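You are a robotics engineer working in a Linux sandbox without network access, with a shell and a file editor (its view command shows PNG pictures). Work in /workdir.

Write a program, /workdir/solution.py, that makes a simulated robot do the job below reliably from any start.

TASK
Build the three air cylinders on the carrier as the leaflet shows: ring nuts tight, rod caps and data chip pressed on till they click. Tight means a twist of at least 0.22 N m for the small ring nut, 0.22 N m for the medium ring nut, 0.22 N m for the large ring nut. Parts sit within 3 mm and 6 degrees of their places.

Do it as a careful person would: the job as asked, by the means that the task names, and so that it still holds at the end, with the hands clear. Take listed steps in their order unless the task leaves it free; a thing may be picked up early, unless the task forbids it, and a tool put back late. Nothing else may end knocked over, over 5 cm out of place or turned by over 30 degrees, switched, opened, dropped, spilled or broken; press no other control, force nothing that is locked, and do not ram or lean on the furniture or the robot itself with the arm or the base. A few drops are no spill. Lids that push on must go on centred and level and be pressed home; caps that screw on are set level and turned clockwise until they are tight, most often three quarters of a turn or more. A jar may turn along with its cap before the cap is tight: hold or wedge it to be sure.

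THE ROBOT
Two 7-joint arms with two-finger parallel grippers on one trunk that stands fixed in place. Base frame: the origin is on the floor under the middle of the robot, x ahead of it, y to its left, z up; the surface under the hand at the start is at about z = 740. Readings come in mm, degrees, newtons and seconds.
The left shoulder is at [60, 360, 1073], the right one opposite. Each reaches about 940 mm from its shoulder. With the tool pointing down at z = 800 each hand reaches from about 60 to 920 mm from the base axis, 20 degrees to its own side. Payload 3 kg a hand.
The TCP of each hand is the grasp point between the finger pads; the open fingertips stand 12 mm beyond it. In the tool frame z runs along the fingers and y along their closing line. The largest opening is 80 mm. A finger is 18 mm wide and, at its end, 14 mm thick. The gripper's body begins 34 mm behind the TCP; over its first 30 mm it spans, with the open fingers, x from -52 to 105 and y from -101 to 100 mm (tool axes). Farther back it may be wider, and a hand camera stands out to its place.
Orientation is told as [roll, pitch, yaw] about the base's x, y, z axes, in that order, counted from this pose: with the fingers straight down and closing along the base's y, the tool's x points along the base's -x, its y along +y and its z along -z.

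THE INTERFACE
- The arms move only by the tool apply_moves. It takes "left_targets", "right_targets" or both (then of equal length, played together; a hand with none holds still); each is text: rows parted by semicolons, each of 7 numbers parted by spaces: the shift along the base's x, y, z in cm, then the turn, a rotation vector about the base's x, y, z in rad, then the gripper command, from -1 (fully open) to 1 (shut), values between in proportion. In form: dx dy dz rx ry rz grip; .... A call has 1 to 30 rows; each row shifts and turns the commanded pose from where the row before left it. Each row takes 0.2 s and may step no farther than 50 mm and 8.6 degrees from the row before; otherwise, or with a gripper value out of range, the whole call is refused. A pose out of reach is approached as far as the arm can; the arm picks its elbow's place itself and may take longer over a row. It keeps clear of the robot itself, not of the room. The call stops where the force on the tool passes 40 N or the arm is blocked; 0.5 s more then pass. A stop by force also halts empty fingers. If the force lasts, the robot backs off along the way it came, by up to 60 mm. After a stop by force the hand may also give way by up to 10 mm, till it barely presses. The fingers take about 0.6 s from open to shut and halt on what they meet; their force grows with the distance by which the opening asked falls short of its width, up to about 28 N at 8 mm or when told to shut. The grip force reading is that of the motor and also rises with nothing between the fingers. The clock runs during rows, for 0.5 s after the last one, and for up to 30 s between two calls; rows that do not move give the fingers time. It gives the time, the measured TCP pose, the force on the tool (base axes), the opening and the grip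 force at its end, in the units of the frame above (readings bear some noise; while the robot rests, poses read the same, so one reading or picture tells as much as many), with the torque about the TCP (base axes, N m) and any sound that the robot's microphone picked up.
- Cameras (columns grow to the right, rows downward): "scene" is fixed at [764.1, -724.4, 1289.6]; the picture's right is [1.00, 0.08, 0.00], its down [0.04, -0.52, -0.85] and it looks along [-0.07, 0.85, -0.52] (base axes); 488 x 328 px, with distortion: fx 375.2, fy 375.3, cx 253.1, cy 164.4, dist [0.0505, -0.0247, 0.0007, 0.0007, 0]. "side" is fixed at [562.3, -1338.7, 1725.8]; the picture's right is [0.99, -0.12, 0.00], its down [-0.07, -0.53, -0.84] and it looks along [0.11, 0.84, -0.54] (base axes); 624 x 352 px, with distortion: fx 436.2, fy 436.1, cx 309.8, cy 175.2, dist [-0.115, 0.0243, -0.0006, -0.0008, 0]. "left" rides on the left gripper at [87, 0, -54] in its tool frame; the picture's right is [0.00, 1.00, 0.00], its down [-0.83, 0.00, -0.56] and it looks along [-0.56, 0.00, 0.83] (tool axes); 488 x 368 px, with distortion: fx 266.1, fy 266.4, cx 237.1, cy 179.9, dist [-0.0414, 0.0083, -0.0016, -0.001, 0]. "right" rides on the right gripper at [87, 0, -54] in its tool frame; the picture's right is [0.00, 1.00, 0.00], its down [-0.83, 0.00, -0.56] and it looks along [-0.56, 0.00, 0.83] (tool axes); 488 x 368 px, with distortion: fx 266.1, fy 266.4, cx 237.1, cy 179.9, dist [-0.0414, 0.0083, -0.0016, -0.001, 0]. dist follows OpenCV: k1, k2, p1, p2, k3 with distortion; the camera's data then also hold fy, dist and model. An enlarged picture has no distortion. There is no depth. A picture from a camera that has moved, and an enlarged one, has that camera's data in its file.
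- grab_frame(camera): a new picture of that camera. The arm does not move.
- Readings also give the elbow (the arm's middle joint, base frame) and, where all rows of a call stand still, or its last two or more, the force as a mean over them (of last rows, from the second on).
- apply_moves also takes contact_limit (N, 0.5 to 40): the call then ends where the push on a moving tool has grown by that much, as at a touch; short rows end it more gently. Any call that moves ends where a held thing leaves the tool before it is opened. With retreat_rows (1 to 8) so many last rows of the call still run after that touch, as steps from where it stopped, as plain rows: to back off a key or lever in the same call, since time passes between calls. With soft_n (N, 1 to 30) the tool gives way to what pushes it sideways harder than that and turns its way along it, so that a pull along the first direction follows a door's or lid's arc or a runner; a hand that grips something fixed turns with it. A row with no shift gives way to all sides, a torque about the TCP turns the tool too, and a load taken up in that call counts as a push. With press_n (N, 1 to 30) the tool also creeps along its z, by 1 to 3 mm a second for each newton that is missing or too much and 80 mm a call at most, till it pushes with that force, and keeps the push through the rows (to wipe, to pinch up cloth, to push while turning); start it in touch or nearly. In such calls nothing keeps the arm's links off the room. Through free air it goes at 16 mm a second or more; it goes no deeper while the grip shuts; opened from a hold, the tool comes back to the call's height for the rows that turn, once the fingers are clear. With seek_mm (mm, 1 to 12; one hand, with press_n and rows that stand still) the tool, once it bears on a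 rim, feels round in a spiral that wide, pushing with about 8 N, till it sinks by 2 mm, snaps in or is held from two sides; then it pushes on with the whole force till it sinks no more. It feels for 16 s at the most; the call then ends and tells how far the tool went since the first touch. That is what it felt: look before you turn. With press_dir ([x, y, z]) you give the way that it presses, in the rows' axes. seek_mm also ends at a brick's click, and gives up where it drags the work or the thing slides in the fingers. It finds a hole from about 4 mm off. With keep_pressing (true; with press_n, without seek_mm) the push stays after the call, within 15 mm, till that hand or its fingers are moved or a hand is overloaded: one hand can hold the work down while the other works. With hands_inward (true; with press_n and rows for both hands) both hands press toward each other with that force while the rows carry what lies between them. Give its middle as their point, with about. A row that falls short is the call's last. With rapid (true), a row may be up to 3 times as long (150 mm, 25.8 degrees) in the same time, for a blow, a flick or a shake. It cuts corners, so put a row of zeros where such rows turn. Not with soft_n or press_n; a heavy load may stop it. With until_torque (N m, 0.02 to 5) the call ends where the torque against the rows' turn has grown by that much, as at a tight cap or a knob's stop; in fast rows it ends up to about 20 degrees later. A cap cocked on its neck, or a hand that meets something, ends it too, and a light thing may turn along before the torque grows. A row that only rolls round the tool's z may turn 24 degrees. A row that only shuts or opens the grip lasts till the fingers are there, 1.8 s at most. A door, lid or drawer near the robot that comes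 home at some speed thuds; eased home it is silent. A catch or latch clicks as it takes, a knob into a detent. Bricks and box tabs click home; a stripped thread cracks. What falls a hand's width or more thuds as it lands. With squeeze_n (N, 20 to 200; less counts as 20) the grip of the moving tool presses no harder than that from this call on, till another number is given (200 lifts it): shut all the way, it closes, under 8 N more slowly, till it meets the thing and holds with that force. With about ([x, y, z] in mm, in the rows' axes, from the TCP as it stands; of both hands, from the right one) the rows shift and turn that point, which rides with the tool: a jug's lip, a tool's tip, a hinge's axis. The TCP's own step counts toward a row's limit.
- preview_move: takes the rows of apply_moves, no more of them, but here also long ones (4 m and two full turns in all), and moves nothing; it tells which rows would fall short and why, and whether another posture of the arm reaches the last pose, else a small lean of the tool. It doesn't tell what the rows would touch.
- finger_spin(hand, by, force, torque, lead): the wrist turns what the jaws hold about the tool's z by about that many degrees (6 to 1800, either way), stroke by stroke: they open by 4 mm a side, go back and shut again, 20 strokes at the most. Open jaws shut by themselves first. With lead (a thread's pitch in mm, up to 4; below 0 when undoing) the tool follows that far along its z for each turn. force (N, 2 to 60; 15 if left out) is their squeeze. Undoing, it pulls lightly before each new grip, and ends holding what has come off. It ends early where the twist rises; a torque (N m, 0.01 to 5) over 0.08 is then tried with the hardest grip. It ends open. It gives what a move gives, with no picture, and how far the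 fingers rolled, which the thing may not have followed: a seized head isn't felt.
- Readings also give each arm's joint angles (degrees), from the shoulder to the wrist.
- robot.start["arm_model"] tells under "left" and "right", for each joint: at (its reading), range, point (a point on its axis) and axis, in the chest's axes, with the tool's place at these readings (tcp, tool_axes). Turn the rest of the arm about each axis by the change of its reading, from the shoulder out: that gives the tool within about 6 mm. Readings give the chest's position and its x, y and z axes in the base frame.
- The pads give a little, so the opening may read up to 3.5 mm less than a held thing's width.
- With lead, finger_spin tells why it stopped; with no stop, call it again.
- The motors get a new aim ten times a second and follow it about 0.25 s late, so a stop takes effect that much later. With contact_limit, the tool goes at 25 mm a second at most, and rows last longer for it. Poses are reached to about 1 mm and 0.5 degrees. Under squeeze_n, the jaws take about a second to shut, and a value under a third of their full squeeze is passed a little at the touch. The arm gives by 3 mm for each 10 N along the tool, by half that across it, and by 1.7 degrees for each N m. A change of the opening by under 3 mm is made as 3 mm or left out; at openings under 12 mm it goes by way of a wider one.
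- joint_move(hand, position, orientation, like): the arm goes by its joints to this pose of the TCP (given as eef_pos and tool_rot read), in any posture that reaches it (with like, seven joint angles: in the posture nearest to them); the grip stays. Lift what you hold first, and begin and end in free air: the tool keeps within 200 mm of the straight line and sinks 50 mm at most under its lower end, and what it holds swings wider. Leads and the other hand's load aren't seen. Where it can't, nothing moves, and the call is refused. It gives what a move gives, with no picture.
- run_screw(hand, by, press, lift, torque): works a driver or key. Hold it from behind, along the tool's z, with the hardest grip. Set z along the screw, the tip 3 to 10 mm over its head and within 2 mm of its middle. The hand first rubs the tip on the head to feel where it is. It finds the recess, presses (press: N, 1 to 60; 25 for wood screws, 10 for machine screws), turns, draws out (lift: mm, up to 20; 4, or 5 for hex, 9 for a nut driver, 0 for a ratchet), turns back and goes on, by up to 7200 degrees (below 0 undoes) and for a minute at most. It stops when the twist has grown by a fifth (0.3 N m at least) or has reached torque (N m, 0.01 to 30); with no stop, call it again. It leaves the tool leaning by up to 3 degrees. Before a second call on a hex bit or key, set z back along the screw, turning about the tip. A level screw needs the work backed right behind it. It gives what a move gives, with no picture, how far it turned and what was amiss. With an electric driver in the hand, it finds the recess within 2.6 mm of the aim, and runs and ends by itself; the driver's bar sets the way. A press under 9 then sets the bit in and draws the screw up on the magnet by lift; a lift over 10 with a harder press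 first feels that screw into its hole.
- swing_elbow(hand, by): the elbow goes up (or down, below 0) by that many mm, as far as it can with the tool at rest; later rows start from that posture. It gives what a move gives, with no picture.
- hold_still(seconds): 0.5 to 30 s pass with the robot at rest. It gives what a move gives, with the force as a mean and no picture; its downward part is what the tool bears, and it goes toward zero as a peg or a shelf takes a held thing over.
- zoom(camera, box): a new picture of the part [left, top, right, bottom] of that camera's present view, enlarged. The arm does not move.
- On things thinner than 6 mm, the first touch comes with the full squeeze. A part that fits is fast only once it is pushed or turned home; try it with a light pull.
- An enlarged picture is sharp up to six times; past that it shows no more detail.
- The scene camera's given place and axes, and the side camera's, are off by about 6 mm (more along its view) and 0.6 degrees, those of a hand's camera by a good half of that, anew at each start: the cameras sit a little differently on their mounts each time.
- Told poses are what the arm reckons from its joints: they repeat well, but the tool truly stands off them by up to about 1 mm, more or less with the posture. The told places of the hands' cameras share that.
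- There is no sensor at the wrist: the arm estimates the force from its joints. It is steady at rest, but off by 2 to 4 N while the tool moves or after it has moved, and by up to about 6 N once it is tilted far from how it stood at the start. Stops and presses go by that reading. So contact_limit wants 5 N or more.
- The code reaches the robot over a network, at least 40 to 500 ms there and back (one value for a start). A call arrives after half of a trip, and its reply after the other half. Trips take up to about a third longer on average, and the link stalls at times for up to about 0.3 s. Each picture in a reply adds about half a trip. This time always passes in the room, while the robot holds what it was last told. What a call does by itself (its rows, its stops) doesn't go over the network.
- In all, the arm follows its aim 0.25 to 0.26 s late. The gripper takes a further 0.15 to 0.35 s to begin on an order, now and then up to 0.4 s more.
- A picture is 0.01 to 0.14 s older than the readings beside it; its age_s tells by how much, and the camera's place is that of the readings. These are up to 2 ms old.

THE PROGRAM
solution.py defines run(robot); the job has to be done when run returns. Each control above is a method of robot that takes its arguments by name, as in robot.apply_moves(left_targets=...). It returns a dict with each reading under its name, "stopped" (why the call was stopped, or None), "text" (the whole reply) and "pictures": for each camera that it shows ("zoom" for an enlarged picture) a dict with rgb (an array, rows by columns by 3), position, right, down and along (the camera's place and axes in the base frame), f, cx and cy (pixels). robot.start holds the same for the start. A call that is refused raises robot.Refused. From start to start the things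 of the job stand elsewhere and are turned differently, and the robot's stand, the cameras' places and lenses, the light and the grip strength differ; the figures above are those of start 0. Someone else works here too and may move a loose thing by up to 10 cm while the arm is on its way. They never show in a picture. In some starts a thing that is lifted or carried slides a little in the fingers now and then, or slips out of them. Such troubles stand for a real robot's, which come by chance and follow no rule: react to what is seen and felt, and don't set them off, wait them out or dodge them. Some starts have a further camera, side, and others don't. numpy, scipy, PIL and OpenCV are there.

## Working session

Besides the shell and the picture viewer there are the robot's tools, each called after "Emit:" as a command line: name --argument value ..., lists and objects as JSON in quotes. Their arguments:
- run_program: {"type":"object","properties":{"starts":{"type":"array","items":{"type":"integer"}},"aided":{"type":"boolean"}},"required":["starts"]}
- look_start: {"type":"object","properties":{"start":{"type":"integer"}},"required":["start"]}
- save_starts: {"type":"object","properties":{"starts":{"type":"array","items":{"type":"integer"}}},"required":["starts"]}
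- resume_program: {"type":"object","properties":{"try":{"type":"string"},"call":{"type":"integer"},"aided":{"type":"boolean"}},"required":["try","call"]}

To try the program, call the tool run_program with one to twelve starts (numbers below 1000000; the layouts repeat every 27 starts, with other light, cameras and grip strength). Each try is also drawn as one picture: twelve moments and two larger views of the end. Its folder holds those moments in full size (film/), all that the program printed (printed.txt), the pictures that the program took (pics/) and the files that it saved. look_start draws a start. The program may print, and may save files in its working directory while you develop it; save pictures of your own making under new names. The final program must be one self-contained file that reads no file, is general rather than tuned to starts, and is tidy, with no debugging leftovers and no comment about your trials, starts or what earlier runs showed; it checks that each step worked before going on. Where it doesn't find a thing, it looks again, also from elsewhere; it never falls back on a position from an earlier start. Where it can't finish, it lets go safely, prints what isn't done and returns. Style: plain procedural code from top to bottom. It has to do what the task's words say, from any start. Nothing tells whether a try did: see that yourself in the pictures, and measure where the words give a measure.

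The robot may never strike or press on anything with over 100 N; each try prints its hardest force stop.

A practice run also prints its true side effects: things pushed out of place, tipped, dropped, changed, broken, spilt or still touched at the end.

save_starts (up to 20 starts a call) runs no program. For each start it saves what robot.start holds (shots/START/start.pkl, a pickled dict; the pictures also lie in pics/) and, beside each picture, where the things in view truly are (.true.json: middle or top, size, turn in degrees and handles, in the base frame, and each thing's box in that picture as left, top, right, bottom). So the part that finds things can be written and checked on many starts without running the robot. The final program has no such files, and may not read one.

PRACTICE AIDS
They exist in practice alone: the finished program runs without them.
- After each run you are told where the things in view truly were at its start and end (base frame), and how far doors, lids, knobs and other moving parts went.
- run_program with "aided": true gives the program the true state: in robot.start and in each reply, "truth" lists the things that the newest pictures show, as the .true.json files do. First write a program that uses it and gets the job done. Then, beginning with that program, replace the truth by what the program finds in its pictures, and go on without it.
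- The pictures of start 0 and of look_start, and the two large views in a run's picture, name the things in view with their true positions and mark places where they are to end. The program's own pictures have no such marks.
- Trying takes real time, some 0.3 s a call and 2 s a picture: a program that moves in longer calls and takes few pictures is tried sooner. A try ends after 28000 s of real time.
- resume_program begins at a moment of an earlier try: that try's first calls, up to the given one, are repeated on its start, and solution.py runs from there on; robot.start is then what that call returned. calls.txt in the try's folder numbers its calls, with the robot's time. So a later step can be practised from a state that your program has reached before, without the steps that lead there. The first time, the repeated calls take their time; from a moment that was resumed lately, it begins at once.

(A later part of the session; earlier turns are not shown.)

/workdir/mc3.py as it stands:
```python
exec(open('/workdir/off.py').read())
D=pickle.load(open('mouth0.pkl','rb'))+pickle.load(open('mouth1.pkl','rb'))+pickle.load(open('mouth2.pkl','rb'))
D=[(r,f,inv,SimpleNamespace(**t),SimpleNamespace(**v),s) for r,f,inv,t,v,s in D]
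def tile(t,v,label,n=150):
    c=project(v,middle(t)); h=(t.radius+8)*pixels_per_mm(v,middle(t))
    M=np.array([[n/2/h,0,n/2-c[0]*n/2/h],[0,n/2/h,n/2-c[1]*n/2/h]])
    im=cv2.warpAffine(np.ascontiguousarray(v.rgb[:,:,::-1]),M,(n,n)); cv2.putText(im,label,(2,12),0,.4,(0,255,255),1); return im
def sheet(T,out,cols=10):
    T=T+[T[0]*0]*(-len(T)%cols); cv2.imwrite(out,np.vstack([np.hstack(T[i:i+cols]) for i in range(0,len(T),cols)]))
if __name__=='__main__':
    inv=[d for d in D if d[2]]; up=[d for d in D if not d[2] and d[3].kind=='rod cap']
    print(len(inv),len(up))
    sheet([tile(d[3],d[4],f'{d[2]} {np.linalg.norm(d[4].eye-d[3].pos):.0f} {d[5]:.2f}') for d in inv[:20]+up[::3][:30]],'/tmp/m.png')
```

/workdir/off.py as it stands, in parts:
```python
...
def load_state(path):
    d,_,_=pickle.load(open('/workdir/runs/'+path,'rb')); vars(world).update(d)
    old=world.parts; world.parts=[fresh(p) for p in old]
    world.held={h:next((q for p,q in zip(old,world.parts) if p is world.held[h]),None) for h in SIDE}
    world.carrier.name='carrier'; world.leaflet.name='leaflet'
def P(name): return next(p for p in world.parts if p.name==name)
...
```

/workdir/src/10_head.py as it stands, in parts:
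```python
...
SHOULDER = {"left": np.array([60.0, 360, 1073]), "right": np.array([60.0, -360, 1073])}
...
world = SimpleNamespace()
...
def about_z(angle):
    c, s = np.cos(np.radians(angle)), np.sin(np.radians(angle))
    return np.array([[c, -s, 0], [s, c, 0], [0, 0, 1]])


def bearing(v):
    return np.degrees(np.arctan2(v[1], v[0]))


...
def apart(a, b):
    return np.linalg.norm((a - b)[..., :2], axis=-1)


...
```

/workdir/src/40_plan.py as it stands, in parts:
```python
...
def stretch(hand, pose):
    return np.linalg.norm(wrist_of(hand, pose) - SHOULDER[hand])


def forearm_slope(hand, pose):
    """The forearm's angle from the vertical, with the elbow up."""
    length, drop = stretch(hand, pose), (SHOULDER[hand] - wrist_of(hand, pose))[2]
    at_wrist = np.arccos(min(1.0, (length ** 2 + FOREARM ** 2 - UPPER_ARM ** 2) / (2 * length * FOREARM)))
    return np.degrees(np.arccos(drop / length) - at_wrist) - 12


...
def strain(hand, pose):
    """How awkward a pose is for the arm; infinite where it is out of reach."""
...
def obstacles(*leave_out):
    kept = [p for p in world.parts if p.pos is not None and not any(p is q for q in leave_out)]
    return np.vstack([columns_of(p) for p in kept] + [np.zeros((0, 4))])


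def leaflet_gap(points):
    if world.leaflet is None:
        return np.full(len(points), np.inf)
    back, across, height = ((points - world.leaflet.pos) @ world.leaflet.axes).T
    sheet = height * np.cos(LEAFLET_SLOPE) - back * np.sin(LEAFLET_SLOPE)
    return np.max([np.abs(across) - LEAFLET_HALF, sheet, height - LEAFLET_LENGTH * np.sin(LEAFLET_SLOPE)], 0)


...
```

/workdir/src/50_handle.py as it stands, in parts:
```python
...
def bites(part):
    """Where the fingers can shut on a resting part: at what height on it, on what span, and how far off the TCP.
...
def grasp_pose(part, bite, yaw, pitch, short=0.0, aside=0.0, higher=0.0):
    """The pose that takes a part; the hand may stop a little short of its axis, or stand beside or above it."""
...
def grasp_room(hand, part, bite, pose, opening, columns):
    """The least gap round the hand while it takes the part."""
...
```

Emit:
run_program --starts '[53,54,55,56,57,58,59,60,61,62,63,64]'

```text
start 53: the program ran to its end; ended at 1089 s after 553 calls; force stops 0; side effects: none; picture: runs/042_start53/film.png
truly, at the start (base frame, mm): small barrel middle [859.0, 324.0, 771.0], turned -105.0 degrees; small piston middle [672.0, -130.0, 788.0], turned -60.0 degrees; small spring middle [734.0, 567.0, 757.0], turned -96.0 degrees; small guide bush middle [682.0, 471.0, 751.0], turned -123.0 degrees; medium barrel middle [740.0, -55.0, 771.0], turned -113.0 degrees; medium piston middle [605.0, 323.0, 788.0], turned -109.0 degrees; medium spring middle [816.0, -30.0, 757.0], turned -74.0 degrees; medium guide bush middle [792.0, 483.0, 751.0], turned -95.0 degrees; large barrel middle [647.0, 13.0, 771.0], turned -62.0 degrees; large piston middle [680.0, 385.0, 788.0], turned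 -68.0 degrees; large spring middle [628.0, -193.0, 757.0], turned -66.0 degrees; large guide bush middle [917.0, 446.0, 751.0], turned -111.0 degrees; small ring nut middle [783.0, -129.0, 748.0], turned -73.0 degrees; small rod cap middle [616.0, -267.0, 748.0], turned -62.0 degrees; medium ring nut middle [584.0, 460.0, 748.0], turned -106.0 degrees; medium rod cap middle [864.0, -260.0, 748.0], turned -86.0 degrees
truly, at the end (base frame, mm): small barrel middle [766.0, 242.0, 783.0], turned -91.0 degrees; small piston middle [766.0, 242.0, 810.0], turned -25.0 degrees; small spring middle [765.0, 242.0, 791.0], turned -116.0 degrees; small guide bush middle [766.0, 242.0, 819.0], turned -138.0 degrees; medium barrel middle [766.0, 160.0, 783.0], turned -91.0 degrees; medium piston middle [766.0, 160.0, 810.0], turned -108.0 degrees; medium spring middle [765.0, 160.0, 791.0], turned -13.0 degrees; medium guide bush middle [766.0, 159.0, 819.0], turned -123.0 degrees; large barrel middle [766.0, 68.0, 783.0], turned -1.0 degrees; large piston middle [766.0, 68.0, 810.0], turned -74.0 degrees; large spring middle [764.0, 67.0, 791.0], turned -25.0 degrees; large guide bush middle [767.0, 68.0, 819.0], turned -122.0 degrees; small ring nut middle [766.0, 242.0, 813.0], turned -56.0 degrees; small rod cap middle [766.0, 242.0, 858.0], turned -10.0 degrees; medium ring nut middle [766.0, 160.0, 813.0], turned -135.0 degrees; medium rod cap middle [766.0, 160.0, 858.0], turned -41.0 degrees
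the large barrel is not where it was; looking for it
the three cylinders are built

start 54: the program ran to its end; ended at 1257 s after 553 calls; force stops 0; side effects: none; picture: runs/042_start54/film.png
truly, at the start (base frame, mm): small barrel middle [730.0, 349.0, 771.0], turned -114.0 degrees; small piston middle [665.0, -43.0, 788.0], turned -95.0 degrees; small spring middle [735.0, 577.0, 757.0], turned -88.0 degrees; small guide bush middle [759.0, 526.0, 751.0], turned -73.0 degrees; medium barrel middle [810.0, -78.0, 771.0], turned -101.0 degrees; medium piston middle [574.0, 393.0, 788.0], turned -87.0 degrees; medium spring middle [611.0, -137.0, 757.0], turned -117.0 degrees; medium guide bush middle [844.0, 375.0, 751.0], turned -64.0 degrees; large barrel middle [730.0, -55.0, 771.0], turned -71.0 degrees; large piston middle [615.0, 301.0, 788.0], turned -109.0 degrees; large spring middle [574.0, -81.0, 757.0], turned -110.0 degrees; large guide bush middle [828.0, 451.0, 751.0], turned -91.0 degrees; small ring nut middle [796.0, -169.0, 748.0], turned -102.0 degrees; small rod cap middle [683.0, -194.0, 748.0], turned -94.0 degrees; medium ring nut middle [659.0, 550.0, 748.0], turned -84.0 degrees; medium rod cap middle [790.0, -250.0, 748.0], turned -113.0 degrees
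truly, at the end (base frame, mm): small barrel middle [766.0, 242.0, 783.0], turned -91.0 degrees; small piston middle [766.0, 242.0, 810.0], turned -65.0 degrees; small spring middle [767.0, 242.0, 791.0], turned -57.0 degrees; small guide bush middle [766.0, 242.0, 819.0], turned -96.0 degrees; medium barrel middle [766.0, 160.0, 783.0], turned -91.0 degrees; medium piston middle [766.0, 160.0, 810.0], turned -94.0 degrees; medium spring middle [766.0, 160.0, 791.0], turned -79.0 degrees; medium guide bush middle [767.0, 160.0, 819.0], turned -61.0 degrees; large barrel middle [766.0, 68.0, 783.0], turned -1.0 degrees; large piston middle [766.0, 68.0, 810.0], turned -105.0 degrees; large spring middle [766.0, 68.0, 791.0], turned -72.0 degrees; large guide bush middle [766.0, 68.0, 819.0], turned -101.0 degrees; small ring nut middle [766.0, 242.0, 813.0], turned -93.0 degrees; small rod cap middle [766.0, 242.0, 858.0], turned -47.0 degrees; medium ring nut middle [766.0, 160.0, 813.0], turned -125.0 degrees; medium rod cap middle [766.0, 160.0, 858.0], turned -60.0 degrees
the small guide bush is not where it was; looking for it
the three cylinders are built

start 55: the program ran to its end; ended at 1035 s after 531 calls; force stops 0; side effects: none; picture: runs/042_start55/film.png
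truly, at the start (base frame, mm): small barrel middle [797.0, 371.0, 771.0], turned -75.0 degrees; small piston middle [610.0, -71.0, 788.0], turned -100.0 degrees; small spring middle [700.0, 429.0, 757.0], turned -96.0 degrees; small guide bush middle [600.0, 457.0, 751.0], turned -118.0 degrees; medium barrel middle [771.0, -36.0, 771.0], turned -98.0 degrees; medium piston middle [554.0, 277.0, 788.0], turned -56.0 degrees; medium spring middle [654.0, -66.0, 757.0], turned -61.0 degrees; medium guide bush middle [635.0, 366.0, 751.0], turned -66.0 degrees; large barrel middle [632.0, 37.0, 771.0], turned -83.0 degrees; large piston middle [721.0, 372.0, 788.0], turned -119.0 degrees; large spring middle [601.0, -178.0, 757.0], turned -119.0 degrees; large guide bush middle [830.0, 440.0, 751.0], turned -102.0 degrees; small ring nut middle [858.0, -120.0, 748.0], turned -54.0 degrees; small rod cap middle [553.0, -143.0, 748.0], turned -67.0 degrees; medium ring nut middle [602.0, 551.0, 748.0], turned -97.0 degrees; medium rod cap middle [813.0, -203.0, 748.0], turned -59.0 degrees
truly, at the end (base frame, mm): small barrel middle [766.0, 242.0, 783.0], turned -91.0 degrees; small piston middle [766.0, 242.0, 810.0], turned -65.0 degrees; small spring middle [766.0, 242.0, 791.0], turned -105.0 degrees; small guide bush middle [766.0, 242.0, 819.0], turned -133.0 degrees; medium barrel middle [766.0, 160.0, 783.0], turned -90.0 degrees; medium piston middle [765.0, 160.0, 810.0], turned -49.0 degrees; medium spring middle [764.0, 158.0, 791.0], turned -9.0 degrees; medium guide bush middle [766.0, 160.0, 819.0], turned -69.0 degrees; large barrel middle [766.0, 68.0, 783.0], turned -91.0 degrees; large piston middle [766.0, 68.0, 810.0], turned -122.0 degrees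; large spring middle [764.0, 68.0, 791.0], turned -76.0 degrees; large guide bush middle [766.0, 68.0, 819.0], turned -111.0 degrees; small ring nut middle [766.0, 242.0, 813.0], turned -33.0 degrees; small rod cap middle [766.0, 242.0, 858.0], turned -24.0 degrees; medium ring nut middle [766.0, 160.0, 813.0], turned -139.0 degrees; medium rod cap middle [765.0, 160.0, 858.0], turned -11.0 degrees
the large ring nut is not where it was; looking for it
the three cylinders are built

start 56: the program ran to its end; ended at 1407 s after 691 calls; force stops 0; side effects: none; picture: runs/042_start56/film.png
truly, at the start (base frame, mm): small barrel middle [828.0, 378.0, 771.0], turned -71.0 degrees; small piston middle [583.0, 5.0, 788.0], turned -107.0 degrees; small spring middle [691.0, 492.0, 757.0], turned -100.0 degrees; small guide bush middle [627.0, 417.0, 751.0], turned -83.0 degrees; medium barrel middle [815.0, -77.0, 771.0], turned -108.0 degrees; medium piston middle [717.0, 324.0, 788.0], turned -83.0 degrees; medium spring middle [622.0, -157.0, 757.0], turned -77.0 degrees; medium guide bush middle [763.0, 444.0, 751.0], turned -95.0 degrees; large barrel middle [740.0, -70.0, 771.0], turned -87.0 degrees; large piston middle [643.0, 291.0, 788.0], turned -93.0 degrees; large spring middle [592.0, -70.0, 757.0], turned -75.0 degrees; large guide bush middle [911.0, 370.0, 751.0], turned -113.0 degrees; small ring nut middle [814.0, -184.0, 748.0], turned -84.0 degrees; small rod cap middle [722.0, -138.0, 748.0], turned -101.0 degrees; medium ring nut middle [650.0, 571.0, 748.0], turned -101.0 degrees; medium rod cap middle [705.0, -187.0, 748.0], turned -96.0 degrees
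truly, at the end (base frame, mm): small barrel middle [766.0, 242.0, 783.0], turned -91.0 degrees; small piston middle [766.0, 242.0, 810.0], turned -77.0 degrees; small spring middle [766.0, 243.0, 791.0], turned -106.0 degrees; small guide bush middle [766.0, 242.0, 819.0], turned -97.0 degrees; medium barrel middle [766.0, 160.0, 783.0], turned -91.0 degrees; medium piston middle [766.0, 160.0, 810.0], turned -76.0 degrees; medium spring middle [765.0, 160.0, 791.0], turned -37.0 degrees; medium guide bush middle [766.0, 160.0, 819.0], turned -105.0 degrees; large barrel middle [766.0, 68.0, 783.0], turned -1.0 degrees; large piston middle [766.0, 68.0, 810.0], turned -89.0 degrees; large spring middle [766.0, 68.0, 791.0], turned -39.0 degrees; large guide bush middle [766.0, 69.0, 819.0], turned -120.0 degrees; small ring nut middle [766.0, 242.0, 813.0], turned -123.0 degrees; small rod cap middle [766.0, 242.0, 858.0], turned -69.0 degrees; medium ring nut middle [766.0, 160.0, 813.0], turned -140.0 degrees; medium rod cap middle [766.0, 160.0, 858.0], turned -47.0 degrees
the medium barrel slipped out of the fingers; looking for it
the small guide bush slipped out of the fingers; looking for it
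the small ring nut slipped out of the fingers; looking for it
the three cylinders are built

start 57: the program ran to its end; ended at 1205 s after 583 calls; force stops 0; side effects: none; picture: runs/042_start57/film.png
truly, at the start (base frame, mm): small barrel middle [893.0, 348.0, 771.0], turned -68.0 degrees; small piston middle [580.0, -14.0, 788.0], turned -92.0 degrees; small spring middle [766.0, 493.0, 757.0], turned -99.0 degrees; small guide bush middle [647.0, 449.0, 751.0], turned -97.0 degrees; medium barrel middle [803.0, -49.0, 771.0], turned -88.0 degrees; medium piston middle [647.0, 358.0, 788.0], turned -76.0 degrees; medium spring middle [673.0, -173.0, 757.0], turned -114.0 degrees; medium guide bush middle [711.0, 462.0, 751.0], turned -114.0 degrees; large barrel middle [715.0, -38.0, 771.0], turned -84.0 degrees; large piston middle [727.0, 376.0, 788.0], turned -90.0 degrees; large spring middle [570.0, -73.0, 757.0], turned -127.0 degrees; large guide bush middle [860.0, 427.0, 751.0], turned -90.0 degrees; small ring nut middle [795.0, -116.0, 748.0], turned -79.0 degrees; small rod cap middle [561.0, -161.0, 748.0], turned -120.0 degrees; medium ring nut middle [648.0, 588.0, 748.0], turned -67.0 degrees; medium rod cap middle [830.0, -269.0, 748.0], turned -55.0 degrees
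truly, at the end (base frame, mm): small barrel middle [766.0, 242.0, 783.0], turned -91.0 degrees; small piston middle [766.0, 242.0, 810.0], turned -60.0 degrees; small spring middle [766.0, 242.0, 791.0], turned -112.0 degrees; small guide bush middle [766.0, 242.0, 819.0], turned -108.0 degrees; medium barrel middle [766.0, 160.0, 783.0], turned -1.0 degrees; medium piston middle [766.0, 160.0, 810.0], turned -79.0 degrees; medium spring middle [766.0, 160.0, 791.0], turned -70.0 degrees; medium guide bush middle [766.0, 160.0, 819.0], turned -127.0 degrees; large barrel middle [766.0, 68.0, 783.0], turned -91.0 degrees; large piston middle [766.0, 68.0, 810.0], turned -95.0 degrees; large spring middle [766.0, 69.0, 791.0], turned -90.0 degrees; large guide bush middle [766.0, 68.0, 819.0], turned -101.0 degrees; small ring nut middle [766.0, 242.0, 813.0], turned -26.0 degrees; medium ring nut middle [766.0, 160.0, 813.0], turned -108.0 degrees; large ring nut middle [766.0, 68.0, 813.0], turned -76.0 degrees; large rod cap middle [766.0, 68.0, 858.0], turned -89.0 degrees
the medium barrel is not where it was; looking for it
the three cylinders are built

start 58: the program ran to its end; ended at 147 s after 100 calls; force stops 0; side effects: none; picture: runs/042_start58/film.png
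truly, at the start (base frame, mm): small barrel middle [921.0, 365.0, 771.0], turned -116.0 degrees; small piston middle [693.0, -94.0, 788.0], turned -62.0 degrees; small spring middle [745.0, 587.0, 757.0], turned -116.0 degrees; small guide bush middle [568.0, 415.0, 751.0], turned -60.0 degrees; medium barrel middle [762.0, -52.0, 771.0], turned -116.0 degrees; medium piston middle [652.0, 319.0, 788.0], turned -73.0 degrees; medium spring middle [639.0, -111.0, 757.0], turned -84.0 degrees; medium guide bush middle [697.0, 425.0, 751.0], turned -65.0 degrees; large barrel middle [641.0, 48.0, 771.0], turned -89.0 degrees; large piston middle [714.0, 347.0, 788.0], turned -72.0 degrees; large spring middle [587.0, -83.0, 757.0], turned -123.0 degrees; large guide bush middle [809.0, 443.0, 751.0], turned -105.0 degrees; small ring nut middle [796.0, -125.0, 748.0], turned -107.0 degrees; small rod cap middle [599.0, -267.0, 748.0], turned -55.0 degrees; medium ring nut middle [559.0, 528.0, 748.0], turned -105.0 degrees; medium rod cap middle [843.0, -244.0, 748.0], turned -76.0 degrees
truly, at the end (base frame, mm): small barrel middle [978.0, 304.0, 771.0], turned -119.0 degrees; small piston middle [693.0, -94.0, 788.0], turned -62.0 degrees; small spring middle [745.0, 587.0, 757.0], turned -116.0 degrees; small guide bush middle [568.0, 415.0, 751.0], turned -60.0 degrees; medium barrel middle [762.0, -52.0, 771.0], turned -116.0 degrees; medium piston middle [652.0, 319.0, 788.0], turned -73.0 degrees; medium spring middle [639.0, -111.0, 757.0], turned -84.0 degrees; medium guide bush middle [697.0, 425.0, 751.0], turned -65.0 degrees; large barrel middle [641.0, 48.0, 771.0], turned -89.0 degrees; large piston middle [714.0, 347.0, 788.0], turned -72.0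 degrees; large spring middle [587.0, -83.0, 757.0], turned -123.0 degrees; large guide bush middle [809.0, 443.0, 751.0], turned -105.0 degrees; small ring nut middle [796.0, -125.0, 748.0], turned -107.0 degrees; small rod cap middle [599.0, -267.0, 748.0], turned -55.0 degrees; medium ring nut middle [559.0, 528.0, 748.0], turned -105.0 degrees; medium rod cap middle [843.0, -244.0, 748.0], turned -76.0 degrees
the small barrel is not where it was; looking for it
stopped: neither hand can get at the small barrel
not done: small barrel, medium barrel, large barrel, small piston, medium piston, large piston, small spring, medium spring, large spring, small guide bush, medium guide bush, large guide bush, small ring nut, medium ring nut, large ring nut, small rod cap, medium rod cap, large rod cap

start 59: the program ran to its end; ended at 1244 s after 529 calls; force stops 0; side effects: none; picture: runs/042_start59/film.png
truly, at the start (base frame, mm): small barrel middle [794.0, 376.0, 771.0], turned -62.0 degrees; small piston middle [572.0, -44.0, 788.0], turned -82.0 degrees; small spring middle [650.0, 547.0, 757.0], turned -107.0 degrees; small guide bush middle [610.0, 401.0, 751.0], turned -118.0 degrees; medium barrel middle [768.0, -74.0, 771.0], turned -136.0 degrees; medium piston middle [586.0, 339.0, 788.0], turned -82.0 degrees; medium spring middle [700.0, -157.0, 757.0], turned -108.0 degrees; medium guide bush middle [715.0, 469.0, 751.0], turned -108.0 degrees; large barrel middle [686.0, -84.0, 771.0], turned -64.0 degrees; large piston middle [696.0, 379.0, 788.0], turned -128.0 degrees; large spring middle [554.0, -158.0, 757.0], turned -94.0 degrees; large guide bush middle [830.0, 445.0, 751.0], turned -112.0 degrees; small ring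 nut middle [878.0, -47.0, 748.0], turned -58.0 degrees; small rod cap middle [630.0, -216.0, 748.0], turned -67.0 degrees; medium ring nut middle [574.0, 527.0, 748.0], turned -104.0 degrees; medium rod cap middle [747.0, -154.0, 748.0], turned -102.0 degrees
truly, at the end (base frame, mm): small barrel middle [766.0, 242.0, 783.0], turned -91.0 degrees; small piston middle [766.0, 242.0, 810.0], turned -46.0 degrees; small spring middle [767.0, 241.0, 791.0], turned -128.0 degrees; small guide bush middle [766.0, 242.0, 819.0], turned -127.0 degrees; medium barrel middle [766.0, 160.0, 783.0], turned -91.0 degrees; medium piston middle [766.0, 160.0, 810.0], turned -83.0 degrees; medium guide bush middle [766.0, 160.0, 819.0], turned -158.0 degrees; large barrel middle [766.0, 68.0, 783.0], turned -1.0 degrees; large piston middle [766.0, 68.0, 810.0], turned -132.0 degrees; large guide bush middle [766.0, 68.0, 819.0], turned -122.0 degrees; small ring nut middle [766.0, 242.0, 813.0], turned -81.0 degrees; small rod cap middle [766.0, 242.0, 858.0], turned -17.0 degrees; medium ring nut middle [766.0, 160.0, 813.0], turned -146.0 degrees; medium rod cap middle [766.0, 160.0, 858.0], turned -59.0 degrees; large ring nut middle [766.0, 68.0, 813.0], turned -51.0 degrees; large rod cap middle [766.0, 68.0, 858.0], turned -114.0 degrees
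the three cylinders are built

start 60: the program ran to its end; ended at 993 s after 525 calls; force stops 0; side effects: none; picture: runs/042_start60/film.png
truly, at the start (base frame, mm): small barrel middle [814.0, 356.0, 771.0], turned -118.0 degrees; small piston middle [551.0, -28.0, 788.0], turned -89.0 degrees; small spring middle [688.0, 504.0, 757.0], turned -62.0 degrees; small guide bush middle [698.0, 438.0, 751.0], turned -115.0 degrees; medium barrel middle [821.0, -37.0, 771.0], turned -76.0 degrees; medium piston middle [651.0, 302.0, 788.0], turned -116.0 degrees; medium spring middle [780.0, -186.0, 757.0], turned -104.0 degrees; medium guide bush middle [654.0, 365.0, 751.0], turned -70.0 degrees; large barrel middle [726.0, -72.0, 771.0], turned -51.0 degrees; large piston middle [739.0, 366.0, 788.0], turned -79.0 degrees; large spring middle [602.0, -161.0, 757.0], turned -90.0 degrees; large guide bush middle [797.0, 473.0, 751.0], turned -70.0 degrees; small ring nut middle [861.0, -104.0, 748.0], turned -79.0 degrees; small rod cap middle [555.0, -160.0, 748.0], turned -82.0 degrees; medium ring nut middle [621.0, 481.0, 748.0], turned -51.0 degrees; medium rod cap middle [894.0, -219.0, 748.0], turned -58.0 degrees
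truly, at the end (base frame, mm): small barrel middle [766.0, 242.0, 783.0], turned 179.0 degrees; small piston middle [766.0, 242.0, 810.0], turned -54.0 degrees; small spring middle [767.0, 242.0, 791.0], turned -77.0 degrees; small guide bush middle [766.0, 242.0, 819.0], turned -126.0 degrees; medium barrel middle [766.0, 160.0, 783.0], turned -91.0 degrees; medium piston middle [766.0, 160.0, 810.0], turned -113.0 degrees; medium spring middle [764.0, 161.0, 791.0], turned -59.0 degrees; medium guide bush middle [766.0, 160.0, 819.0], turned -73.0 degrees; large barrel middle [766.0, 68.0, 783.0], turned -1.0 degrees; large piston middle [766.0, 68.0, 810.0], turned -67.0 degrees; large spring middle [765.0, 67.0, 791.0], turned -63.0 degrees; large guide bush middle [766.0, 67.0, 819.0], turned -82.0 degrees; small ring nut middle [766.0, 242.0, 813.0], turned -52.0 degrees; small rod cap middle [766.0, 242.0, 858.0], turned -38.0 degrees; medium ring nut middle [766.0, 160.0, 813.0], turned -83.0 degrees; medium rod cap middle [766.0, 160.0, 858.0], turned 29.0 degrees
the three cylinders are built

start 61: the program ran to its end; ended at 1126 s after 534 calls; force stops 0; side effects: none; picture: runs/042_start61/film.png
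truly, at the start (base frame, mm): small barrel middle [803.0, 373.0, 771.0], turned -98.0 degrees; small piston middle [642.0, 23.0, 788.0], turned -58.0 degrees; small spring middle [642.0, 428.0, 757.0], turned -70.0 degrees; small guide bush middle [623.0, 374.0, 751.0], turned -84.0 degrees; medium barrel middle [838.0, -85.0, 771.0], turned -92.0 degrees; medium piston middle [554.0, 237.0, 788.0], turned -68.0 degrees; medium spring middle [753.0, -30.0, 757.0], turned -122.0 degrees; medium guide bush middle [738.0, 454.0, 751.0], turned -78.0 degrees; large barrel middle [685.0, -50.0, 771.0], turned -78.0 degrees; large piston middle [734.0, 364.0, 788.0], turned -122.0 degrees; large spring middle [620.0, -186.0, 757.0], turned -66.0 degrees; large guide bush middle [812.0, 458.0, 751.0], turned -116.0 degrees; small ring nut middle [772.0, -137.0, 748.0], turned -109.0 degrees; small rod cap middle [574.0, -156.0, 748.0], turned -104.0 degrees; medium ring nut middle [621.0, 563.0, 748.0], turned -52.0 degrees; medium rod cap middle [802.0, -218.0, 748.0], turned -103.0 degrees
truly, at the end (base frame, mm): small barrel middle [766.0, 242.0, 783.0], turned -91.0 degrees; small piston middle [766.0, 242.0, 810.0], turned -31.0 degrees; small spring middle [765.0, 242.0, 791.0], turned -115.0 degrees; small guide bush middle [766.0, 242.0, 819.0], turned -91.0 degrees; medium barrel middle [766.0, 160.0, 783.0], turned -91.0 degrees; medium piston middle [766.0, 160.0, 810.0], turned -57.0 degrees; medium spring middle [764.0, 159.0, 791.0], turned -66.0 degrees; medium guide bush middle [766.0, 160.0, 819.0], turned -86.0 degrees; large barrel middle [766.0, 68.0, 783.0], turned -91.0 degrees; large piston middle [766.0, 68.0, 810.0], turned -112.0 degrees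; large spring middle [766.0, 68.0, 791.0], turned -26.0 degrees; large guide bush middle [766.0, 67.0, 819.0], turned -126.0 degrees; small ring nut middle [766.0, 242.0, 813.0], turned -92.0 degrees; small rod cap middle [766.0, 242.0, 858.0], turned -62.0 degrees; medium ring nut middle [766.0, 160.0, 813.0], turned -94.0 degrees; medium rod cap middle [766.0, 160.0, 858.0], turned -53.0 degrees
the medium guide bush slipped out of the fingers; looking for it
the three cylinders are built

start 62: the program ran to its end; ended at 1002 s after 507 calls; force stops 0; side effects: none; picture: runs/042_start62/film.png
truly, at the start (base frame, mm): small barrel middle [783.0, 367.0, 771.0], turned -83.0 degrees; small piston middle [627.0, 59.0, 788.0], turned -53.0 degrees; small spring middle [681.0, 564.0, 757.0], turned -80.0 degrees; small guide bush middle [700.0, 486.0, 751.0], turned -96.0 degrees; medium barrel middle [826.0, -82.0, 771.0], turned -83.0 degrees; medium piston middle [647.0, 356.0, 788.0], turned -76.0 degrees; medium spring middle [755.0, -73.0, 757.0], turned -73.0 degrees; medium guide bush middle [719.0, 425.0, 751.0], turned -83.0 degrees; large barrel middle [682.0, -49.0, 771.0], turned -56.0 degrees; large piston middle [724.0, 353.0, 788.0], turned -100.0 degrees; large spring middle [612.0, -153.0, 757.0], turned -99.0 degrees; large guide bush middle [813.0, 434.0, 751.0], turned -92.0 degrees; small ring nut middle [789.0, -162.0, 748.0], turned -54.0 degrees; small rod cap middle [557.0, -261.0, 748.0], turned -74.0 degrees; medium ring nut middle [593.0, 562.0, 748.0], turned -51.0 degrees; medium rod cap middle [876.0, -239.0, 748.0], turned -122.0 degrees
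truly, at the end (base frame, mm): small barrel middle [766.0, 242.0, 783.0], turned -91.0 degrees; small piston middle [766.0, 242.0, 810.0], turned -29.0 degrees; small spring middle [765.0, 241.0, 791.0], turned -103.0 degrees; small guide bush middle [766.0, 242.0, 819.0], turned -62.0 degrees; medium barrel middle [766.0, 160.0, 783.0], turned -1.0 degrees; medium piston middle [766.0, 160.0, 810.0], turned -79.0 degrees; medium spring middle [766.0, 160.0, 791.0], turned -45.0 degrees; medium guide bush middle [766.0, 160.0, 819.0], turned -92.0 degrees; large barrel middle [766.0, 68.0, 783.0], turned -1.0 degrees; large piston middle [766.0, 68.0, 810.0], turned -88.0 degrees; large spring middle [766.0, 66.0, 791.0], turned -59.0 degrees; large guide bush middle [766.0, 68.0, 819.0], turned -100.0 degrees; small ring nut middle [766.0, 242.0, 813.0], turned -29.0 degrees; small rod cap middle [766.0, 242.0, 858.0], turned -24.0 degrees; medium ring nut middle [766.0, 160.0, 813.0], turned -97.0 degrees; medium rod cap middle [766.0, 160.0, 858.0], turned -72.0 degrees
the three cylinders are built

start 63: the program ran to its end; ended at 1141 s after 530 calls; force stops 0; side effects: none; picture: runs/042_start63/film.png
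truly, at the start (base frame, mm): small barrel middle [855.0, 377.0, 771.0], turned -107.0 degrees; small piston middle [629.0, 12.0, 788.0], turned -59.0 degrees; small spring middle [631.0, 464.0, 757.0], turned -57.0 degrees; small guide bush middle [701.0, 484.0, 751.0], turned -57.0 degrees; medium barrel middle [780.0, -70.0, 771.0], turned -92.0 degrees; medium piston middle [620.0, 374.0, 788.0], turned -116.0 degrees; medium spring middle [616.0, -41.0, 757.0], turned -115.0 degrees; medium guide bush middle [777.0, 467.0, 751.0], turned -105.0 degrees; large barrel middle [684.0, -52.0, 771.0], turned -102.0 degrees; large piston middle [582.0, 303.0, 788.0], turned -59.0 degrees; large spring middle [643.0, -159.0, 757.0], turned -115.0 degrees; large guide bush middle [734.0, 378.0, 751.0], turned -85.0 degrees; small ring nut middle [886.0, -146.0, 748.0], turned -65.0 degrees; small rod cap middle [701.0, -132.0, 748.0], turned -124.0 degrees; medium ring nut middle [627.0, 570.0, 748.0], turned -75.0 degrees; medium rod cap middle [695.0, -173.0, 748.0], turned -66.0 degrees
truly, at the end (base frame, mm): small barrel middle [766.0, 242.0, 783.0], turned -91.0 degrees; small piston middle [766.0, 242.0, 810.0], turned -33.0 degrees; small spring middle [766.0, 241.0, 791.0], turned -72.0 degrees; small guide bush middle [766.0, 242.0, 819.0], turned -72.0 degrees; medium barrel middle [766.0, 160.0, 783.0], turned -91.0 degrees; medium piston middle [766.0, 160.0, 810.0], turned -121.0 degrees; medium spring middle [766.0, 160.0, 791.0], turned -82.0 degrees; medium guide bush middle [766.0, 160.0, 819.0], turned -116.0 degrees; large barrel middle [766.0, 68.0, 783.0], turned -91.0 degrees; large piston middle [766.0, 68.0, 810.0], turned -56.0 degrees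; large spring middle [766.0, 69.0, 791.0], turned -91.0 degrees; large guide bush middle [766.0, 68.0, 819.0], turned -67.0 degrees; small ring nut middle [766.0, 242.0, 813.0], turned -30.0 degrees; small rod cap middle [766.0, 242.0, 858.0], turned -92.0 degrees; medium ring nut middle [766.0, 160.0, 813.0], turned -124.0 degrees; medium rod cap middle [766.0, 160.0, 858.0], turned -21.0 degrees
the small rod cap slipped out of the fingers; looking for it
the three cylinders are built

start 64: the program ran to its end; ended at 1161 s after 554 calls; force stops 0; side effects: none; picture: runs/042_start64/film.png
truly, at the start (base frame, mm): small barrel middle [784.0, 334.0, 771.0], turned -105.0 degrees; small piston middle [645.0, 49.0, 788.0], turned -69.0 degrees; small spring middle [799.0, 580.0, 757.0], turned -66.0 degrees; small guide bush middle [561.0, 391.0, 751.0], turned -87.0 degrees; medium barrel middle [804.0, -62.0, 771.0], turned -110.0 degrees; medium piston middle [561.0, 305.0, 788.0], turned -103.0 degrees; medium spring middle [809.0, -189.0, 757.0], turned -84.0 degrees; medium guide bush middle [724.0, 450.0, 751.0], turned -105.0 degrees; large barrel middle [730.0, -95.0, 771.0], turned -82.0 degrees; large piston middle [725.0, 337.0, 788.0], turned -85.0 degrees; large spring middle [546.0, -136.0, 757.0], turned -86.0 degrees; large guide bush middle [808.0, 436.0, 751.0], turned -81.0 degrees; small ring nut middle [905.0, -140.0, 748.0], turned -103.0 degrees; small rod cap middle [641.0, -159.0, 748.0], turned -54.0 degrees; medium ring nut middle [603.0, 540.0, 748.0], turned -109.0 degrees; medium rod cap middle [839.0, -275.0, 748.0], turned -75.0 degrees
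truly, at the end (base frame, mm): small barrel middle [766.0, 242.0, 783.0], turned -91.0 degrees; small piston middle [766.0, 242.0, 810.0], turned -43.0 degrees; small spring middle [768.0, 241.0, 791.0], turned -85.0 degrees; small guide bush middle [766.0, 242.0, 819.0], turned -93.0 degrees; medium barrel middle [766.0, 160.0, 783.0], turned -91.0 degrees; medium piston middle [766.0, 160.0, 810.0], turned -98.0 degrees; medium spring middle [766.0, 160.0, 791.0], turned -37.0 degrees; medium guide bush middle [766.0, 160.0, 819.0], turned -116.0 degrees; large barrel middle [766.0, 68.0, 783.0], turned -91.0 degrees; large piston middle [766.0, 68.0, 810.0], turned -70.0 degrees; large spring middle [766.0, 68.0, 791.0], turned -43.0 degrees; large guide bush middle [767.0, 68.0, 819.0], turned -89.0 degrees; small ring nut middle [766.0, 242.0, 813.0], turned -37.0 degrees; small rod cap middle [766.0, 242.0, 858.0], turned -14.0 degrees; medium ring nut middle [766.0, 160.0, 813.0], turned -152.0 degrees; medium rod cap middle [766.0, 160.0, 858.0], turned -38.0 degrees
the three cylinders are built
```

```bash
cd /workdir; cp bak/solution_v5.py tmp/solution_v5_042.py; ls runs/042_start58/film runs/042_start58/pics | tr '\n' ' ' | tail -c 900; tail -32 runs/042_start58/calls.txt | cut -c1-110
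```

```text
zoom.png 040_zoom.json 040_zoom.png 041_zoom.json 041_zoom.png 042_zoom.json 042_zoom.png 043_zoom.json 043_zoom.png 044_zoom.json 044_zoom.png 046_zoom.json 046_zoom.png 047_zoom.json 047_zoom.png 048_zoom.json 048_zoom.png 049_left.json 049_left.png 050_zoom.json 050_zoom.png 051_zoom.json 051_zoom.png 052_zoom.json 052_zoom.png 053_zoom.json 053_zoom.png 055_zoom.json 055_zoom.png 056_zoom.json 056_zoom.png 057_zoom.json 057_zoom.png 058_zoom.json 058_zoom.png 059_zoom.json 059_zoom.png 065_zoom.json 065_zoom.png 068_zoom.json 068_zoom.png 071_zoom.json 071_zoom.png 074_zoom.json 074_zoom.png 085_zoom.json 085_zoom.png 088_zoom.json 088_zoom.png 091_zoom.json 091_zoom.png 093_zoom.json 093_zoom.png 105_zoom.json 105_zoom.png 106_zoom.json 106_zoom.png 110_zoom.json 110_zoom.png 113_zoom.json 113_zoom.png 115_left.json 115_left.png 117_zoom.json 117_zoom.png 119_zoom.json 119_zoom.png 69 100.3 s apply_moves
70 100.5 s zoom
71 103.4 s apply_moves
72 104.7 s apply_moves
73 104.8 s zoom
74 106.5 s apply_moves
75 106.7 s zoom
76 109.8 s apply_moves
77 110.0 s zoom
78 111.7 s apply_moves
79 112.8 s apply_moves
80 113.8 s apply_moves
81 115.9 s apply_moves
82 118.1 s apply_moves
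83 120.4 s apply_moves
84 121.4 s apply_moves
85 123.3 s apply_moves
86 124.5 s apply_moves
87 124.7 s zoom
88 124.9 s zoom
89 125.4 s preview_move
90 129.1 s apply_moves
91 129.3 s zoom
92 131.1 s apply_moves
93 134.6 s apply_moves
94 134.7 s zoom
95 135.8 s apply_moves
96 136.0 s grab_frame
97 139.9 s zoom
98 142.4 s apply_moves
99 142.5 s zoom
100 147.1 s apply_moves
```

View /workdir/runs/042_start58/film.png

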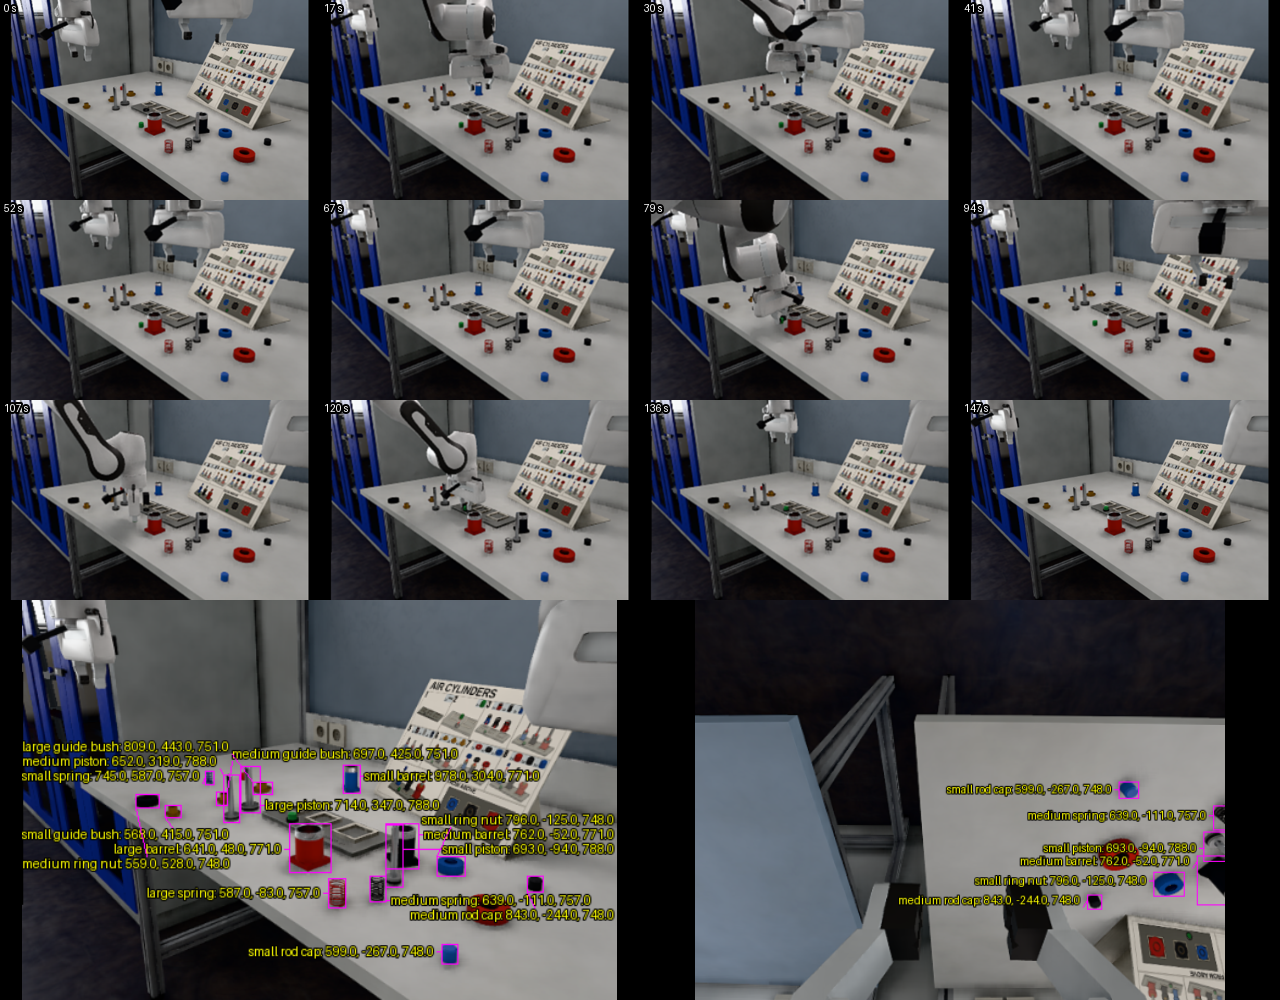

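```bash
cd /workdir && ls runs | grep -E "start(4|31)$"; cat > g53.py <<'EOF'
exec(open('off.py').read())
load_state('036_start31/state_data_chip.pkl'); p=P('small barrel'); print(p.pos,world.leaflet.pos,bearing(world.leaflet.axes[:,0]))
p.pos=np.array([978.,304,world.table]); p.axes=about_z(-119)
print('dist',apart(p.pos,SHOULDER['left']),'leaflet gap',leaflet_gap(p.pos[None]))
b=bites(p)[0]; cols=obstacles(p)
for pitch in (22,32,42,50,58,66,72,80):
    row=[]
    for yaw in (-30,-15,-3.5,10,25):
        pose=grasp_pose(p,b,yaw,pitch,5.)
        row.append(f'{stretch("left",pose):.0f}/{strain("left",pose):.0f}/{grasp_room("left",p,b,pose,p.width+9,cols):.0f}/b{forearm_slope("left",pose)-pitch:.0f}')
    print(pitch,' '.join(row))
EOF
python3 g53.py; cat reach1.py | head -40
```

```text
011_start4
025_start4
028_start4
036_start31
[920.34 363.32 739.78] [956.24  48.47 739.78] -14.40725421090948
dist 919.7064749146871 leaflet gap [36.95]
22 771/inf/22/b47 765/inf/22/b47 764/inf/22/b47 766/inf/22/b47 772/inf/22/b47
32 753/inf/20/b35 746/inf/20/b35 744/inf/20/b34 746/inf/20/b35 754/inf/20/b35
42 740/inf/19/b23 734/inf/9/b22 732/inf/11/b21 734/inf/20/b22 741/inf/20/b23
50 734/inf/0/b13 730/inf/0/b12 729/inf/0/b11 730/inf/0/b12 735/inf/0/b13
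58 731/inf/0/b4 730/inf/0/b2 732/inf/0/b1 730/inf/0/b2 732/inf/0/b4
66 730/inf/0/b-5 734/inf/0/b-7 740/inf/0/b-10 732/inf/0/b-6 731/inf/0/b-5
72 730/inf/0/b-11 735/inf/0/b-11 750/inf/0/b-17 733/inf/0/b-11 730/inf/0/b-11
80 730/inf/0/b-19 733/inf/0/b-18 740/inf/0/b-14 732/inf/0/b-18 731/inf/0/b-19
exec(open('/workdir/off.py').read())
for f,name in (('018_start11/state_survey.pkl','data chip'),('018_start7/state_medium_rod_cap.pkl','large rod cap')):
    load_state(f); part=next(p for p in world.parts if p.name==name)
    print(name,part.pos,'leaflet',world.leaflet.pos,bearing(world.leaflet.axes[:,0]),'gap',leaflet_gap(part.pos[None]),[round(np.linalg.norm((part.pos-SHOULDER[h])[:2])) for h in SIDE])
    for p in world.parts:
        if p is not part and np.linalg.norm((p.pos-part.pos)[:2])<170: print('   ',p.name,(p.pos-part.pos)[:2])
    for hand in SIDE:
        ahead=bearing(part.pos-SHOULDER[hand])
        for pitch in (0,22,32,-22,-32,-42,-52):
            o=[]
            for wound in np.arange(-190,100,10):
                pose=grasp_pose(part,ahead+SIDE[hand]*wound,pitch,5. if pitch else 0)
                if stretch(hand,pose)<730: o.append((wound,round(stretch(hand,pose)),round(grasp_room(hand,part,pose,part.width+9,obstacles(part)))))
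            if o: print(hand,pitch,[tuple(int(v) for v in x) for x in sorted(o,key=lambda x:-x[2])[:4]])
```

```bash
cd /workdir && grep -H "not where it was" runs/0[2-4]*/log.txt runs/0{37,42}*/printed.txt | sed 's/runs\///; s/\/[a-z.]*:the/ /; s/ is not.*//' | tr '\n' ';'; echo; for f in $(grep -l "not where it was" runs/0[2-4]*/log.txt); do grep -h -A12 "not where it was" $f | grep -E "LOST|FOUND" | sed -E 's/\] \[.*//; s/\.[0-9]+//g' | tr '\n' ' '; echo; done | cut -c1-200; sed -n 1,50p mc4.py
```

```text
028_start18  large barrel;031_start18  large ring nut;031_start24  data chip;031_start25  medium spring;031_start3  data chip;031_start3  medium piston;036_start32  small ring nut;036_start35  medium spring;036_start38  medium barrel;036_start40  large ring nut;036_start40  large ring nut;040_start10  medium barrel;040_start7  medium barrel;041_start11  small barrel;041_start13  data chip;041_start13  medium piston;037_start42  small barrel;037_start45  medium barrel;037_start47  medium spring;037_start48  large spring;037_start49  data chip;037_start50  small barrel;037_start51  small barrel;042_start53  large barrel;042_start54  small guide bush;042_start55  large ring nut;042_start57  medium barrel;042_start58  small barrel;
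!!! LOST large barrel [583   6 740 
!!! LOST large ring nut [ 677  -234  739 !!! FOUND large ring nut [ 661 -174   747 
!!! LOST data chip [618 128 740 !!! FOUND data chip [620 226 748 
!!! LOST medium spring [704 -60 740 
!!! LOST data chip [631 175 739 !!! FOUND data chip [578  96 748 !!! LOST medium piston [816 247 756 
!!! LOST small ring nut [703 -59 740 !!! FOUND small ring nut [ 695 -151  748 
!!! LOST medium spring [691 -75 739 !!! FOUND medium spring [740 -32 755 
!!! LOST medium barrel [898  62 739 !!! FOUND medium barrel [897 121 770 
!!! LOST large ring nut [ 720 -230  740 !!! FOUND large ring nut [ 721 -231  748 !!! LOST large ring nut [ 721 -231  740 !!! FOUND large ring nut [ 721 -231   748 
!!! LOST medium barrel [590 -73  740 !!! FOUND medium barrel [551 -35 771 
!!! LOST medium barrel [569 -59 739 !!! FOUND medium barrel [593  20 770 
!!! LOST small barrel [772 342 740 !!! FOUND small barrel [827 333  771 
!!! LOST data chip [722 201 771 !!! FOUND data chip [722 201 765 !!! LOST medium piston [618 165 740 !!! FOUND medium piston [605 176  788 
exec(open('/workdir/mc3.py').read().split("if __name__")[0])
world.leaflet=None; world.parts=[]
def mc(part,view,height,a,b,off=6):
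    plane = colour_planes(view, .8)[..., BRIGHT] + off
    rim = ring_edge(part.mouth, height, EITHER, (1, 0), 1.0)
    inside, outside = (sample(plane, project(view, part.pos + (rim[:, :3] + by * rim[:, 6:9]) @ part.axes.T)) for by in (a,b))
    return np.median(np.log(outside / inside))
def flipped(t,v):
    u=copy(t); u.pos=t.pos+t.height*t.axes[:,2]; u.axes=t.axes*[1,-1,-1]
    u.pos,u.axes,u.sup=fit_part(u,[v],(1,1,.01,.01,.01,.01)); return u
F=[flipped(t,v) for r,f,i,t,v,s in D]
for args in ((-1.5,1.0),(-1.5,1.5),(-2,1.3)):
    print(args)
    print(' inv',[f'{t.kind[-3:]} {mc(t,v,0,*args):.2f}/{mc(u,v,u.height,*args):.2f} s{s:.2f}/{u.sup:.2f}' for (r,f,i,t,v,s),u in zip(D,F) if i])
    for kind in ('rod cap','ring nut'):
      for size in range(3):
        x=np.sort([[mc(t,v,t.height,*args),mc(u,v,0,*args),u.sup-s] for (r,f,i,t,v,s),u in zip(D,F) if not i and t.kind==kind and t.size==size],0)
        print('  ',kind,size,len(x),np.median(x,0),x[-4:,0],x[-4:,1],x[-4:,2])
```

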